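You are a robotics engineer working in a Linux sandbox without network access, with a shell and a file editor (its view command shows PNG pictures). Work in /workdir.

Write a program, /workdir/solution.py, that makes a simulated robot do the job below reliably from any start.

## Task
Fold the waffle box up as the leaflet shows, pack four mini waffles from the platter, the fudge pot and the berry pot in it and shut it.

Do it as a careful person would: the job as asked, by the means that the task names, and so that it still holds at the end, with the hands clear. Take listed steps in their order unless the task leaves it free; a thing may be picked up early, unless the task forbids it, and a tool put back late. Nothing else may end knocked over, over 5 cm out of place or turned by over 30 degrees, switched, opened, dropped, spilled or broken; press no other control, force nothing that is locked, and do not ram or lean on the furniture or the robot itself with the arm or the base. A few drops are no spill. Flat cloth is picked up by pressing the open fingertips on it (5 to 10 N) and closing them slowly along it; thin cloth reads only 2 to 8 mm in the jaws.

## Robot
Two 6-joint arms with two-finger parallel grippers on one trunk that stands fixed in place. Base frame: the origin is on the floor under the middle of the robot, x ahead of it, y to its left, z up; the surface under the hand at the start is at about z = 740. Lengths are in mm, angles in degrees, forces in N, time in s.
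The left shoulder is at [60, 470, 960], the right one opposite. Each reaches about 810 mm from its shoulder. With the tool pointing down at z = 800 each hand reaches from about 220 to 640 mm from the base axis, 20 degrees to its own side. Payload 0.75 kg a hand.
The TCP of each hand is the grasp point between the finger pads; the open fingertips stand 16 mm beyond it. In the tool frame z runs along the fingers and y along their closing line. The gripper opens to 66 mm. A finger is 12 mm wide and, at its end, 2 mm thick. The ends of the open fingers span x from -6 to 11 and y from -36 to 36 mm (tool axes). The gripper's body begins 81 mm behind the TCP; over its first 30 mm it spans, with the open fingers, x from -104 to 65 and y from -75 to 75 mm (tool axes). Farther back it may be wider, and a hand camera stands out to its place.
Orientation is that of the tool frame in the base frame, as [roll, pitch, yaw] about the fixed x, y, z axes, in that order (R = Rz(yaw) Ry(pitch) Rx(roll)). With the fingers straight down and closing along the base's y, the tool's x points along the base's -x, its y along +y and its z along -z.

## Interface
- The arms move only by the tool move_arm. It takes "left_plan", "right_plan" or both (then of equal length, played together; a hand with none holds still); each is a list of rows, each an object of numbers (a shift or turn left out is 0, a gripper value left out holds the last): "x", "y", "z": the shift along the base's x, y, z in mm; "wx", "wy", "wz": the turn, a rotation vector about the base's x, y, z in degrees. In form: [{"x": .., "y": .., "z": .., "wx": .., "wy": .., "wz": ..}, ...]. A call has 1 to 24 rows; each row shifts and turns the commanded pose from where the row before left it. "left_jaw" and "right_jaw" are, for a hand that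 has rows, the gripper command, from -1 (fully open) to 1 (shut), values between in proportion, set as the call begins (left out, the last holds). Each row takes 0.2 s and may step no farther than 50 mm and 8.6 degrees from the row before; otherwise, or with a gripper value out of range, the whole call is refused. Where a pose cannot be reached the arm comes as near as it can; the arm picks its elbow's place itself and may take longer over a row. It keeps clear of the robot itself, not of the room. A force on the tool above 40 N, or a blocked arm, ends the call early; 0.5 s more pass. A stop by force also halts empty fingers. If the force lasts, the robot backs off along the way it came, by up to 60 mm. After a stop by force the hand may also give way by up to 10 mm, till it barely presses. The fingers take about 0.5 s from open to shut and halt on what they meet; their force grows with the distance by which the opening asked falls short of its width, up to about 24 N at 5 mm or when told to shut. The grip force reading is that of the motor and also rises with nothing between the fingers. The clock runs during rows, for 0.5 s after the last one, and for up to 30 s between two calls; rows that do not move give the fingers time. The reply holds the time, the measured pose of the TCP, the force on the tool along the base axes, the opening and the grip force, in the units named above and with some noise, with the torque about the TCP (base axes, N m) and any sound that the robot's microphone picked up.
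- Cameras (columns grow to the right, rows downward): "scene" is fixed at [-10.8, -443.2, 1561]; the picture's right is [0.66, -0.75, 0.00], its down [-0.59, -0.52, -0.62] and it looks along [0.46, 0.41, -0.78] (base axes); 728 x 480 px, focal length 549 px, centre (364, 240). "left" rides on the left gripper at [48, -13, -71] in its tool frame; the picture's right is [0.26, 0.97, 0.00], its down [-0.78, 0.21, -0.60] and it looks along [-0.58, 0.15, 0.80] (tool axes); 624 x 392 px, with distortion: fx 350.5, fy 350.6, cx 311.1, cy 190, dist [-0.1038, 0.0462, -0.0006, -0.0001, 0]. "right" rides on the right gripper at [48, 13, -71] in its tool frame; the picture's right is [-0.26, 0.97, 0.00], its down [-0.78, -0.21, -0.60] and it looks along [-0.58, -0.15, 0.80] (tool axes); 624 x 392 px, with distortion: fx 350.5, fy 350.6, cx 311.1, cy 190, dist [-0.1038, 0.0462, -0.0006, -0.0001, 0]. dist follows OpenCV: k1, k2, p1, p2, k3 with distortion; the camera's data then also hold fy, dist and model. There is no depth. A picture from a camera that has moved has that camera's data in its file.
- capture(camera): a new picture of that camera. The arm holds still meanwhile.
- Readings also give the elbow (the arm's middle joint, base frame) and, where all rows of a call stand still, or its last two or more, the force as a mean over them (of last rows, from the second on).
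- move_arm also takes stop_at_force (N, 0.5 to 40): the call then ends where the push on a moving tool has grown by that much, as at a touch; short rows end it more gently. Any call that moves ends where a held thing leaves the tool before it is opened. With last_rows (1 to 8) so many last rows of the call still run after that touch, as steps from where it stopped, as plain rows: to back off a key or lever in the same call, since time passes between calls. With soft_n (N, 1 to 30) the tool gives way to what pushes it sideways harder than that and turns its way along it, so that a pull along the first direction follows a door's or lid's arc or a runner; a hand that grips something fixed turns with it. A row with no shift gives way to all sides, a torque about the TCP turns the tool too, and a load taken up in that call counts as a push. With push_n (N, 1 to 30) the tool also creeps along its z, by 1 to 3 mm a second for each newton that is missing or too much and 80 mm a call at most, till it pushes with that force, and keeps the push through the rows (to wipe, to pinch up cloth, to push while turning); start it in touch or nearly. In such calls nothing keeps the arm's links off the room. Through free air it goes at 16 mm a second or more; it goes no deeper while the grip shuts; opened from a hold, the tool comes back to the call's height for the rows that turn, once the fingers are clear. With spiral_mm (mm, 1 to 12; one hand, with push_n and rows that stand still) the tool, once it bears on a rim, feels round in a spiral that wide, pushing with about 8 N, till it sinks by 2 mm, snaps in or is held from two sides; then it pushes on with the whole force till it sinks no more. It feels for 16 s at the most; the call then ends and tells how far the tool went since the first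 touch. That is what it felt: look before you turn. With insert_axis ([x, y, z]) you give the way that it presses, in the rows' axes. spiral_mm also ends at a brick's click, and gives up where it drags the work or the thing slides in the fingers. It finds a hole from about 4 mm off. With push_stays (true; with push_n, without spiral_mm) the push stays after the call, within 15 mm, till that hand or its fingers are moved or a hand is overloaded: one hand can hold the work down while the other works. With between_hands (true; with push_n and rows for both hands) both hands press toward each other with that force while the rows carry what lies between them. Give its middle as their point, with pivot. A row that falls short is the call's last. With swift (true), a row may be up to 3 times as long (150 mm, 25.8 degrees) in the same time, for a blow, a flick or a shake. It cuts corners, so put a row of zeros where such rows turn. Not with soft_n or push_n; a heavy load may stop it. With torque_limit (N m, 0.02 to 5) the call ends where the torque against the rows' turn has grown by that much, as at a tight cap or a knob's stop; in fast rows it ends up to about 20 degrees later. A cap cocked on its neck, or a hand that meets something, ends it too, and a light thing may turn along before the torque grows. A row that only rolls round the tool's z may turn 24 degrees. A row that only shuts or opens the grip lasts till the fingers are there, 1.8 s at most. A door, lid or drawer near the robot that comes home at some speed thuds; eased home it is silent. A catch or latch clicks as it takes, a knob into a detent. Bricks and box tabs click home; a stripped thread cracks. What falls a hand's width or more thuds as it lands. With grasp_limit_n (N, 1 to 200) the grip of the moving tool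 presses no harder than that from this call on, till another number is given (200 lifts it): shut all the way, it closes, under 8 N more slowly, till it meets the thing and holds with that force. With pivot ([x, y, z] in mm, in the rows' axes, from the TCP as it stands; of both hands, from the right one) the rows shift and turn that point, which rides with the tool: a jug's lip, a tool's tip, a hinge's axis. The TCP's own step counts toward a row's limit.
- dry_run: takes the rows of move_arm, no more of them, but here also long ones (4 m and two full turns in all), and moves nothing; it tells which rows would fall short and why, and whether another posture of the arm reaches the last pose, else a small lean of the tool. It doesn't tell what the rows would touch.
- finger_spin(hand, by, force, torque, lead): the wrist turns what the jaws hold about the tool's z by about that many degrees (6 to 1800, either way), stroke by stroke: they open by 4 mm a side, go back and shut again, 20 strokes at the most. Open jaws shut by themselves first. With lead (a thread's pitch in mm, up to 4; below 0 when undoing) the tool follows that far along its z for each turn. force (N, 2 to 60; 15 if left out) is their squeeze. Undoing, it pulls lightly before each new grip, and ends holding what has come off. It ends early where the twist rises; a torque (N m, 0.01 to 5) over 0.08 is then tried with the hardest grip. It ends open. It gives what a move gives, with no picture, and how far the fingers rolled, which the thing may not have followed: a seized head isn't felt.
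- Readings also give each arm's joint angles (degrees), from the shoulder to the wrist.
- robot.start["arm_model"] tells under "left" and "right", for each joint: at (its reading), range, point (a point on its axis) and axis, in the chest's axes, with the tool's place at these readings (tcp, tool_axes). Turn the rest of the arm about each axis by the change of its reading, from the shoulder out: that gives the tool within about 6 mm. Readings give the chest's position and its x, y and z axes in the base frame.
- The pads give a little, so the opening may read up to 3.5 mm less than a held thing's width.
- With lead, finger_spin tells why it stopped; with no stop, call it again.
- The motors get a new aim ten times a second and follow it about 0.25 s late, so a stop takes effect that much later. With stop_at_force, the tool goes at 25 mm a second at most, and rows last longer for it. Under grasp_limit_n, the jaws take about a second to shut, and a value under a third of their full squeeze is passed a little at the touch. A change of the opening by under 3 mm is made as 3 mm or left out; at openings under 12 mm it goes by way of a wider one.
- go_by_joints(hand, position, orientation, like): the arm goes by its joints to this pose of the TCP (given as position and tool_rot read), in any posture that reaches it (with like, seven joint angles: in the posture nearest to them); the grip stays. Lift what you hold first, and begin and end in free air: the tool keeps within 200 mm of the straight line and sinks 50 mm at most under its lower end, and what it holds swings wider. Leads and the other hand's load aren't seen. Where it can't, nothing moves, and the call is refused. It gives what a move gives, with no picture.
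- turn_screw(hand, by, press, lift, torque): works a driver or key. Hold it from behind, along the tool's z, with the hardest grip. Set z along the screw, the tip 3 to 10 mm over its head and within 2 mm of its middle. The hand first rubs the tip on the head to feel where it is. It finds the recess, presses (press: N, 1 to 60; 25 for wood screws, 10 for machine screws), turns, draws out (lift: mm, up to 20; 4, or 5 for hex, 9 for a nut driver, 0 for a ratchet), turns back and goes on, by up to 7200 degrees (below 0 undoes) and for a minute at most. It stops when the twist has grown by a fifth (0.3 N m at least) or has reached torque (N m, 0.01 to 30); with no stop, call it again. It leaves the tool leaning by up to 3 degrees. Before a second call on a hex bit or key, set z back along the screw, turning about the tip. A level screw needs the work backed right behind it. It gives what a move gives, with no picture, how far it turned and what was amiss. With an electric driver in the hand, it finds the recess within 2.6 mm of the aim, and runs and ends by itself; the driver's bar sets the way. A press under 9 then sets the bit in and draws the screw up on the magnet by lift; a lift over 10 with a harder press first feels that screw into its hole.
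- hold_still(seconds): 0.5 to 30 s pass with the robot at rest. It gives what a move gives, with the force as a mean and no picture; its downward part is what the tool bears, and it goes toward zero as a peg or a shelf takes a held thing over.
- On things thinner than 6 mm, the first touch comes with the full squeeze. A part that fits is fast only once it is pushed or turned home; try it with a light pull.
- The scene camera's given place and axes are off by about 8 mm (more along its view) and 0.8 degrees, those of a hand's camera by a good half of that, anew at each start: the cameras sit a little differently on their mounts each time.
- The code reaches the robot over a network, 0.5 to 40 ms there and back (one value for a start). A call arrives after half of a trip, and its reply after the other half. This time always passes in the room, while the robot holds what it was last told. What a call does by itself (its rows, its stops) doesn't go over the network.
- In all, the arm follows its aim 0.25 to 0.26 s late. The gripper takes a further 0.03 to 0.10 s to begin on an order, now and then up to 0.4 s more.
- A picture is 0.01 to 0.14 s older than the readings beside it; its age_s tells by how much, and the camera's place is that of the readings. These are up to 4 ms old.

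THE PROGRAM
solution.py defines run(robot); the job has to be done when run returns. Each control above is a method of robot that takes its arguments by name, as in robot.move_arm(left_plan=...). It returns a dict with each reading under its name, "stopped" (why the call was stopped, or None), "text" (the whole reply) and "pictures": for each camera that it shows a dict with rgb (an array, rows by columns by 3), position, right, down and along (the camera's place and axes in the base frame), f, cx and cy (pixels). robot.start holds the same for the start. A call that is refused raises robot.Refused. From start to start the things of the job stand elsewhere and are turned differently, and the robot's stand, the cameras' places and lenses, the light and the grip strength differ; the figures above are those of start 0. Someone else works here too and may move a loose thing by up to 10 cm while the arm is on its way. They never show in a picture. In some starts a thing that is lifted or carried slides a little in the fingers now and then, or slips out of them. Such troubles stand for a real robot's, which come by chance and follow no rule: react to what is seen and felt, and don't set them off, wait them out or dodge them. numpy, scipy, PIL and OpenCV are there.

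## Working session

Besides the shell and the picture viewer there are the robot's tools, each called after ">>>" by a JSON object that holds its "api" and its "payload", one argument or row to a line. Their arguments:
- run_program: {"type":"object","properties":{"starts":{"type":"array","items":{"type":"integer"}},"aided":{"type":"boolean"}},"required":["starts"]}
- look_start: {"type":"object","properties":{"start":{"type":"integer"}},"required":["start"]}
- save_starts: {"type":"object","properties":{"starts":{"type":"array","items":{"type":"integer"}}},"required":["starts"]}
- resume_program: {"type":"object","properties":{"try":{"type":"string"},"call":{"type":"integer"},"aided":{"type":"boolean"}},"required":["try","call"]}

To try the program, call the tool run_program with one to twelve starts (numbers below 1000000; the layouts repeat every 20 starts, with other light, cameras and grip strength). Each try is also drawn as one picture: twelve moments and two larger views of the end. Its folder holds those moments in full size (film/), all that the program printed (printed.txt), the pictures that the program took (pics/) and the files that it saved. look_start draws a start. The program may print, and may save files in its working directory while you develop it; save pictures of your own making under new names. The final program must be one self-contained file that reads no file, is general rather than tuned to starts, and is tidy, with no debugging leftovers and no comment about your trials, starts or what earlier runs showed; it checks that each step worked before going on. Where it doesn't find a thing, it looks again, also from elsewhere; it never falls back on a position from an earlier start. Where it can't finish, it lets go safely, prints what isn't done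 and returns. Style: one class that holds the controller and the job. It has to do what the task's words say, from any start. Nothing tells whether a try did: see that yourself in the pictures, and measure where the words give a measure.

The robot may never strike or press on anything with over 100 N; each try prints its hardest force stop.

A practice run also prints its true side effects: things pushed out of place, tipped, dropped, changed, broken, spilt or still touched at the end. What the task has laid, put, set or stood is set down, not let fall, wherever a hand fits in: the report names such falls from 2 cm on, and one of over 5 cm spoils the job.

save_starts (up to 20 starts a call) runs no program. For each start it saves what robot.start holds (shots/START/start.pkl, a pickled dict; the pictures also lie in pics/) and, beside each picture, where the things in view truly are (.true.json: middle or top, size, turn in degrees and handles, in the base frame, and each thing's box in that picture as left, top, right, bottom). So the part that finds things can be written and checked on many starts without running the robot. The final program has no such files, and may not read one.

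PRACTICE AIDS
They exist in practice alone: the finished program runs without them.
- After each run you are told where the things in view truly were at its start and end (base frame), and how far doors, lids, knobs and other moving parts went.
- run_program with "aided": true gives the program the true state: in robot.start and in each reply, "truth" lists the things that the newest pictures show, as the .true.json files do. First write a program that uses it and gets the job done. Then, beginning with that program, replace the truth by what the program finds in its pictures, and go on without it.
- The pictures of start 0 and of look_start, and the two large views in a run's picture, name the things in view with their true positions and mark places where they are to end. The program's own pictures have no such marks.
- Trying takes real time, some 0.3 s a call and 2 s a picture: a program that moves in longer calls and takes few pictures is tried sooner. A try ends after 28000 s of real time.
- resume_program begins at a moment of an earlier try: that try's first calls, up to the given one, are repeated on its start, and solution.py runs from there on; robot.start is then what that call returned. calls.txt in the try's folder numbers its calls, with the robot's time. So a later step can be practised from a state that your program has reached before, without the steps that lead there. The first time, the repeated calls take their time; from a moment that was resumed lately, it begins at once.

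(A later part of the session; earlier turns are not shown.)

```bash
cd /workdir; ls; wc -l dev/*.py; cat solution.py
```

```text
dev
marks
pics
runs
shots
solution.py
start0
   47 dev/boxmodel.py
   37 dev/cam.py
  126 dev/ctl.py
  185 dev/exp.py
   60 dev/fit.py
  103 dev/lib.py
   16 dev/mont.py
    7 dev/plot.py
   18 dev/reach.py
   24 dev/seq_front.py
   15 dev/t1.py
   22 dev/t10.py
   38 dev/t2.py
   40 dev/t3.py
   18 dev/t4.py
   17 dev/t5.py
   14 dev/t6.py
   23 dev/t7.py
   13 dev/t8.py
   17 dev/t9.py
  840 total
import sys; sys.path.insert(0,'/workdir/dev')
from exp import *
def run(robot):
    d=Exp(robot,'/workdir/marks/m071.pkl'); cams=['left','scene']
    h='right'; C=lambda z:tip(d.W(0,-93.3,z),d.pt(90,0,90),x=1.5); d.at[h]=np.array([1.5,0,16])
    d.jmove(right=C(100),right_jaw=1-36/33); d.move(right=C(25)); d.settle(h); d.move(right=C(25),right_jaw=1,rows=5)
    d.slide(h,lambda:C(25.5),(405,37,3)); d.move(right=C(25),right_jaw=1-30/33,rows=3); d.move(right=C(100)); d.park(h); d.sync('moved',cams=cams); d.mark('m')
    h='left'
    for nm,o,out,flip,ln in (('Nw',(-87.3,250),180,True,0),('Fw',(87.3,250),0,False,12)):
        d.raise_panel(h,o,out,42.7,flip,nm,cams,tilts=(26,38,38),d0=7,T=5); d.mark('p'+nm)
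        r=d.scoop(h,o,out,42.7,flip,d.ang[nm],15,nm,cams,lean=ln)
        B=lambda a,r=r:d.bp(o,out,flip,a,r,ln)
        d.move(left=[B(a) for a in np.linspace(80,146,9)],w=5,F={h:(0,0,-5)}); d.rep(h,'bent',cams); d.mark('b'+nm); d.robot.hold_still(seconds=30)
        d.move(left=[B(a) for a in np.linspace(146,90,6)],w=6,F={h:(0,0,0)}); d.move(left=B(90),left_jaw=1-25/33,rows=3); d.move(left=B(90,95)); d.sync('rest',cams=cams)
    d.mark('n')
```

```bash
cd /workdir; cat dev/lib.py dev/ctl.py
```

```text
import numpy as np, time, pickle
from scipy.spatial.transform import Rotation as Rot
np.set_printoptions(precision=1,suppress=True,linewidth=200)
def R_of(rpy): return Rot.from_euler('xyz', rpy, degrees=True).as_matrix()
def rv(v): return Rot.from_rotvec(v,degrees=True).as_matrix()
def logR(R): return Rot.from_matrix(R).as_rotvec(degrees=True)
Rx=lambda a: rv([a,0,0]); Ry=lambda a: rv([0,a,0]); Rz=lambda a: rv([0,0,a])
D=R_of([180,0,180])
def unit(v): v=np.array(v,float); return v/np.linalg.norm(v)
def axes(z,y):
    z=unit(z); y=np.array(y,float); y=unit(y-z*(y@z)); return np.c_[np.cross(y,z),y,z]
def point(az,tilt,roll=0):
    """tool leaning: z has horizontal part toward azimuth az; roll 0: closing line level, camera below"""
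    return Rz(az)@Ry(-tilt)@D@Rz(roll)
HANDS=('left','right')
SG={'left':-1,'right':1}
LO=np.array([-175,-104,2,-175,-105,-175.]); HI=np.array([175,70,178,175,126,175.])
def fk(h,q):
    g=SG[h]; A=Rz(g*q[0]); e=np.array([60,-470*g,960.])+A@Ry(q[1])@np.array([60,0,300.])
    F=A@Ry(q[1]+q[2]); w=e+F[:,2]*300; R=F@Rz(g*q[3])@Ry(q[4])@Rz(g*q[5])
    return w+R[:,2]*199.7,R
def ik(h,p,R,near=None):
    g=SG[h]; w=np.array(p)-199.7*R[:,2]-np.array([60,-470*g,960.]); r=np.hypot(w[0],w[1]); L=np.linalg.norm(w); U=np.hypot(60,300)
    if L>U+300-0.5: return None
    az=np.degrees(np.arctan2(w[1],w[0])); th=np.degrees(np.arctan2(r,w[2]))
    a=np.degrees(np.arccos((U*U+L*L-9e4)/(2*U*L))); b=np.degrees(np.arccos((9e4+L*L-U*U)/(600*L)))
    q2=th-a-11.31; f=th+b; M=(Rz(az)@Ry(f)).T@R
    sols=[]
    for s_ in (1,-1):
        q=np.array([g*az,q2,f-q2,g*np.degrees(np.arctan2(s_*M[1,2],s_*M[0,2])),s_*np.degrees(np.arccos(np.clip(M[2,2],-1,1))),g*np.degrees(np.arctan2(s_*M[2,1],-s_*M[2,0]))])
        if near is not None: q[[3,5]]=near[[3,5]]+(q[[3,5]]-near[[3,5]]+180)%360-180
        sols.append(q)
    return sols[0] if near is None else min(sols,key=lambda q:np.abs(q-near).sum())
def margin(q): return -99 if q is None else min((q-LO).min(),(HI-q).min())
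class Dev:
    def __init__(s,robot,cmd=None):
        s.robot=robot; s.r=robot.start; s.log=[]
        s.truth={}; s.note(robot.start)
        if 'left_position' not in s.r: s.r=robot.hold_still(seconds=0.5)
        s.cmd=cmd or {h:[s.pos(h),s.rot(h)] for h in HANDS}
    def note(s,r):
        for t in r.get('truth',[]) or []: s.truth[t['name'].replace('waffle box ','')]=t
    def pos(s,h): return np.array(s.r[h+'_position'])
    def rot(s,h): return R_of(s.r[h+'_tool_rot'])
    def q(s,h): return np.delete(np.array(s.r[h+'_joint angles']),2)
    def force(s,h): return np.array(s.r[h+'_contact_force'])
    def cap(s,c):
        r=s.robot.capture(camera=c); s.note(r)
        s.log.append((c,{k:v for k,v in r['pictures'][c].items()},{k:v for k,v in s.r.items() if k not in('pictures','truth')},r.get('truth')))
        return r['pictures'][c]
    def save(s): pickle.dump(s.log,open('log.pkl','wb'))
    def state(s,tag='',cam='scene'):
        r=s.robot.capture(camera=cam); s.note(r)
        T={t['name'].replace('waffle box ',''):t for t in r['truth']}
        b=T.get('waffle box')
        print('  STATE',tag,b and (b['centre'],b['yaw'],b['tilt']),{''.join(w[0] for w in n.split())+('g' if 'wing' in n else ''):t['now'] for n,t in T.items() if 'now' in t and abs(t['now'])>0.5})
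    def box(s):
        b=s.truth['waffle box']; return np.array([*b['centre'][:2],740.]),Rz(b['yaw']),b['yaw']
    def move(s,v=30,w=7,quiet=False,hold=0,**kw):
        paths={h:kw.pop(h) for h in HANDS if h in kw}
        for h in paths:
            if not isinstance(paths[h],list): paths[h]=[paths[h]]
        rows={h:[] for h in paths}; cur={h:list(s.cmd[h]) for h in paths}
        for i in range(max([len(p) for p in paths.values()])):
            st={}
            for h,p in paths.items():
                P,R=p[min(i,len(p)-1)]; P=cur[h][0] if P is None else np.array(P,float); R=cur[h][1] if R is None else R
                st[h]=(P-cur[h][0],logR(R@cur[h][1].T)); cur[h]=[P,R]
            n=int(max([1]+[np.ceil(max(np.linalg.norm(d)/v,np.linalg.norm(o)/w)) for d,o in st.values()]))
            for h,(d,o) in st.items(): rows[h]+=[dict(zip(('x','y','z','wx','wy','wz'),map(float,np.r_[d,o]/n)))]*n
        for h in rows: rows[h]+=[{}]*hold
        N=len(next(iter(rows.values())))
        for h in rows:
            P,R=s.cmd[h]; q=s.q(h)
            for k,row in enumerate(rows[h]):
                P=P+[row.get(a,0) for a in 'xyz']; R=rv([row.get('w'+a,0) for a in 'xyz'])@R; q=ik(h,P,R,q)
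                if margin(q)<1: raise RuntimeError(f'{h} row {k}/{N} unreachable {P} {q}')
        for i in range(0,N,24):
            s.r=s.robot.move_arm(**{h+'_plan':rows[h][i:i+24] for h in rows},**kw)
            if s.r['stopped']: break
        for h in paths:
            s.cmd[h]=cur[h]
            if not quiet: print(f"t{s.r['t']}",h,'cmd',cur[h][0],'err',s.pos(h)-cur[h][0],logR(s.rot(h)@cur[h][1].T),'F',s.force(h),'gap',s.r[h+'_finger_gap'],s.r[h+'_finger_force'],'q',s.q(h).round().astype(int))
        extra=[k for k in s.r if 'sound' in k or 'heard' in k]
        extra+=[k for k in s.r if k not in extra and not any(k.startswith(a) for a in ('left_','right_','chest','left joints','right joints')) and k not in('stopped','text','t','truth','pictures')]
        for k in extra: print('  SOUND',k,s.r[k])
        if s.r['stopped']:
            print('  STOPPED',s.r['stopped'])
            for h in paths: s.cmd[h]=[s.pos(h),s.rot(h)]
        return s.r
    def by(s,h,d,**kw): return s.move(**{h:(s.cmd[h][0]+np.array(d,float),None)},**kw)
    def jmove(s,**kw):
        tg={h:kw.pop(h) for h in HANDS if h in kw}; Q={}
        for h,(p,R) in tg.items():
            q0=ik(h,*s.cmd[h],s.q(h)); q1=ik(h,p,R)
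            if margin(q1)<1: raise RuntimeError(f'{h} unreachable {p} {q1}')
            Q[h]=(q0,q1)
        n=1
        while True:
            P={h:[fk(h,a+(b-a)*k/n) for k in range(n+1)] for h,(a,b) in Q.items()}
            if all(np.linalg.norm(u[0]-v[0])<40 and np.linalg.norm(logR(u[1]@v[1].T))<8 for p in P.values() for u,v in zip(p,p[1:])): break
            n+=1
        return s.move(v=45,w=8.4,**{h:p[1:] for h,p in P.items()},**kw)
from lib import *
SAG=np.array([0,.132,.156,1.1,.66,2.]); PLAY=np.array([.16,.19,.21,.17,.2,.15]); PLAYT=np.array([0,.072,.031,0,.1,0])
FLEX=np.array([0,0,0,0,.3,0]); LEVER=np.radians([600,600,450,100,200,20])
def load(h,q):
    g=SG[h]; A=Rz(g*q[0]); u=A@Ry(q[1])@np.array([60,0,300.]); F=A@Ry(q[1]+q[2]); G=F@Rz(g*q[3]); R=G@Ry(q[4])@Rz(g*q[5])
    m=lambda v,a: (a[1]*v[0]-a[0]*v[1])*9.81e-3
    hand=0.82*R@[-12,0,80]; fore=1.28*F[:,2]*300+hand; up=2.1*u+fore
    return np.array([0,m(up,A[:,1]),m(fore,A[:,1]),m(hand,g*F[:,2]),m(hand,G[:,1]),m(hand,g*R[:,2])])
GIVE=np.array([.6,.22,.2,1.1,.5,2.5])
def torque(h,q,F,at):
    g=SG[h]; A=Rz(g*q[0]); s0=np.array([60,-470*g,960.]); e=s0+A@Ry(q[1])@np.array([60,0,300.]); B=A@Ry(q[1]+q[2]); w=e+B[:,2]*300; G=B@Rz(g*q[3]); R=G@Ry(q[4])@Rz(g*q[5])
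    p=w+R@(np.array(at)+[0,0,199.7])
    return np.array([a@np.cross(p-o,F) for a,o in ((g*A[:,2],s0),(A[:,1],s0),(A[:,1],e),(g*B[:,2],w),(G[:,1],w),(g*R[:,2],w))])/1000
KNOWN={(473,55):({'left':[-0.39,-0.19,0.28,0.68,-0.15,-2.88],'right':[-0.93,-0.26,0.04,2.87,0.29,-2.36]},(471.65,54.9,-14.12))}
def tip(p,R,y=0,x=3.5): return np.array(p,float)-R@np.array([x,y,16.]),R
class Count:
    def __init__(c,robot): c._r=robot; c.n=0; c.Refused=robot.Refused; c.start=robot.start
    def __getattr__(c,k):
        f=getattr(c._r,k)
        def g(**kw): c.n+=1; return f(**kw)
        return g
class Ctl(Dev):
    def __init__(s,robot,state=None,calls=None):
        s.robot=robot=Count(robot); s.r=robot.start; s.log=[]; s.truth={}; s.note(robot.start)
        if state:
            s.__dict__.update(pickle.load(open(state,'rb'))); robot.n=calls or s.calls; return
        s.off,s.pose=KNOWN[tuple(int(v) for v in s.truth['waffle box']['centre'][:2])]
        s.cmd={}; s.aim={}; s.sign={h:np.zeros(6) for h in HANDS}; s.bias={h:np.zeros(6) for h in HANDS}
        for h in HANDS:
            p=[350,-SG[h]*300,980]
            s.r=robot.go_by_joints(hand=h,position=p,orientation=[180,0,180]); s.cmd[h]=[np.array(p,float),D]
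        for h in HANDS: s.aim[h]=s.qt(h)
        s.calls=2; s.F={h:np.zeros(3) for h in HANDS}; s.at={h:np.array([1.5,0,16]) for h in HANDS}; s.eff={h:s.aim[h] for h in HANDS}
    def mark(s,name):
        import os; s.calls=s.robot.n; name+=os.path.basename(os.getcwd())[:3]
        pickle.dump({k:getattr(s,k) for k in ('off','pose','cmd','aim','sign','bias','truth','r','calls','F','at','eff')},open(f'/workdir/marks/{name}.pkl','wb')); print('MARK',name,'call',s.calls)
    def W(s,x,y,z): return np.array([*s.pose[:2],740.])+Rz(s.pose[2])@np.array([x,y,z],float)
    def Bx(s,p): return Rz(-s.pose[2])@(np.array(p)-[*s.pose[:2],740.])
    def qt(s,h):
        q=s.q(h); q2=ik(h,s.pos(h),s.rot(h),q); q=q2 if q2 is not None and np.abs(q2-q).max()<.3 else q
        return q+s.off[h]+FLEX*load(h,q)
    def now(s,h): return fk(h,s.qt(h))
    def goal(s,h): return fk(h,s.aim[h])
    def tipnow(s,h,y=0): p,R=s.now(h); return s.Bx(p+R@[3.5,y,16])
    def order(s,h,q,e):
        T=load(h,q); return fk(h,e-s.off[h]-(FLEX+SAG)*T+s.sign[h]*(PLAY+PLAYT*np.abs(T))+s.bias[h])
    def play(s,Q,hold=0,quiet=True,F={},**kw):
        rows={}; cmds={}
        for h,qs in Q.items():
            rows[h]=[]; cmds[h]=[]; cur=s.cmd[h]; prev=s.eff[h]; F0=s.F[h]; s.F[h]=np.array(F.get(h,F0),float)
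            for i,q in enumerate(qs):
                e=q+GIVE*torque(h,q,F0+(s.F[h]-F0)*(i+1)/len(qs),s.at[h])
                if margin(q)<1: raise RuntimeError(f'{h} unreachable {q}')
                if np.abs(e-prev).max()>16 or abs(q[4])<10: print('  WARN',h,q.round(),(e-prev).round())
                dq=e-prev; flip=(np.abs(dq)>0.01)&(np.sign(dq)!=s.sign[h]); s.sign[h]=np.where(flip,np.sign(dq),s.sign[h]); s.bias[h]=s.bias[h]*np.exp(-np.abs(dq)/3); prev=e
                nxt=s.order(h,q,e); d=nxt[0]-cur[0]; o=logR(nxt[1]@cur[1].T); k=min(1,49/max(1e-9,np.linalg.norm(d)),8.5/max(1e-9,np.linalg.norm(o)))
                cur=[cur[0]+d*k,rv(o*k)@cur[1]]; rows[h].append(dict(zip(('x','y','z','wx','wy','wz'),map(float,np.r_[d,o]*k)))); cmds[h].append(cur)
            rows[h]+=[{}]*hold; s.aim[h]=q; s.eff[h]=e; s.cmd[h]=cur
        N=len(next(iter(rows.values())))
        for i in range(0,N,24):
            s.r=s.robot.move_arm(**{h+'_plan':rows[h][i:i+24] for h in rows},**kw)
            for k in s.r:
                if not k.startswith(('left_','right_','chest','left joints','right joints')) and k not in('stopped','text','t','truth','pictures','stops so far'): print('  NOTE',k,s.r[k])
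            if 'out of reach' in s.r['text']: raise RuntimeError('fell short')
            if s.r['stopped']: break
        if s.r['stopped'] and 'left the tool' in s.r['text']:
            for h in HANDS: s.resync(h)
            return
        if s.r['stopped']:
            for h in Q: s.aim[h]=s.eff[h]=s.qt(h); s.bias[h]*=0; s.sign[h]=np.zeros(6); s.F[h]=np.zeros(3); s.cmd[h]=list(s.order(h,s.aim[h],s.aim[h]))
        if not quiet:
            for h in Q: s.show(h)
    def resync(s,h):
        p,R=s.order(h,s.aim[h],s.eff[h]); s.r=s.robot.go_by_joints(hand=h,position=list(map(float,p)),orientation=list(map(float,Rot.from_matrix(R).as_euler('xyz',degrees=True)))); s.cmd[h]=[p,R]
    def show(s,h):
        (p,R),(P,G)=s.now(h),s.goal(h)
        print(f"t{s.r['t']}",h[0],'tip',s.Bx(p+R@[3.5,0,16]),'err',Rz(-s.pose[2])@(p+R@[3.5,0,16]-P-G@[3.5,0,16]),'F',(Rz(-s.pose[2])@s.force(h)).round().astype(int),'gap',s.r[h+'_finger_gap'],'q',s.q(h).round().astype(int))
    def move(s,v=25,w=6,rows=1,**kw):
        paths={h:kw.pop(h) for h in HANDS if h in kw}
        paths={h:p if isinstance(p,list) else [p] for h,p in paths.items()}
        Q={h:[] for h in paths}; cur={h:s.goal(h) for h in paths}
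        for i in range(max(len(p) for p in paths.values())):
            st={}
            for h,p in paths.items():
                P,R=p[min(i,len(p)-1)]; P=cur[h][0] if P is None else np.array(P,float); R=cur[h][1] if R is None else R
                st[h]=(cur[h],P-cur[h][0],logR(R@cur[h][1].T)); cur[h]=(P,R)
            n=int(max([rows]+[np.ceil(max(np.linalg.norm(d)/v,np.linalg.norm(o)/w)) for _,d,o in st.values()]))
            for h,((p0,R0),d,o) in st.items():
                for k in range(1,n+1):
                    q=ik(h,p0+d*k/n,rv(o*k/n)@R0,Q[h][-1] if Q[h] else s.aim[h])
                    if margin(q)<1: raise RuntimeError(f'{h} unreachable {p0+d*k/n} {q}')
                    Q[h].append(q)
        s.play(Q,**kw)
    def jmove(s,**kw):
        Q={}
        for h in HANDS:
            if h in kw:
                q1=ik(h,*kw.pop(h))
                if margin(q1)<1: raise RuntimeError(f'{h} unreachable {q1}')
                Q[h]=(s.aim[h],q1)
        n=1
        while True:
            P={h:[fk(h,a+(b-a)*k/n) for k in range(n+1)] for h,(a,b) in Q.items()}
            if all(np.linalg.norm(u[0]-v[0])<35 and np.linalg.norm(logR(u[1]@v[1].T))<7.5 for p in P.values() for u,v in zip(p,p[1:])): break
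            n+=1
        s.play({h:[a+(b-a)*k/n for k in range(1,n+1)] for h,(a,b) in Q.items()},**kw)
    def settle(s,*hands,tol=0.8,n=4,quiet=True):
        for it in range(n):
            todo=[h for h in hands if np.linalg.norm(s.now(h)[0]-s.goal(h)[0])>tol]
            if not todo: break
            for h in todo:
                e=s.aim[h]-s.qt(h); act=np.abs(e)*LEVER>0.3; same=np.sign(e)==s.sign[h]
                s.bias[h]=np.where(act,np.where(same,s.bias[h]+e,0.5*s.bias[h]),s.bias[h]); s.sign[h]=np.where(act,np.sign(e),s.sign[h])
            s.play({h:[s.aim[h]] for h in todo},quiet=quiet)
    def by(s,h,d,**kw): return s.move(**{h:(s.goal(h)[0]+Rz(s.pose[2])@np.array(d,float),None)},**kw)
    def pt(s,az,tilt,roll=0): return point(az+s.pose[2],tilt,roll)
    def state(s,tag='',cam='scene'):
        s.cap(cam); T={t['name'].replace('waffle box ',''):t for t in s.log[-1][3]}
        b=T.get('waffle box')
        print('  STATE',tag,b and (b['centre'],b['yaw'],b['tilt']),{''.join(w[0] for w in n.split())+('g' if 'wing' in n else ''):t['now'] for n,t in T.items() if 'now' in t and abs(t['now'])>0.5})
    def refresh(s):
        b=s.truth['waffle box']; s.pose=(b['centre'][0]-1.2,b['centre'][1],b['yaw'])
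    def spat(s,x,y,z,az,tilt,roll=90,gap=66):
        R=s.pt(az,tilt,roll); return tip(s.W(x,y,z),R,y=-np.sign(R[2,1])*gap/2,x=1.5)
    def low(s,h):
        p,R=s.now(h); return s.Bx(p+R@[1.5,-np.sign(R[2,1])*s.r[h+'_finger_gap']/2,16])
```

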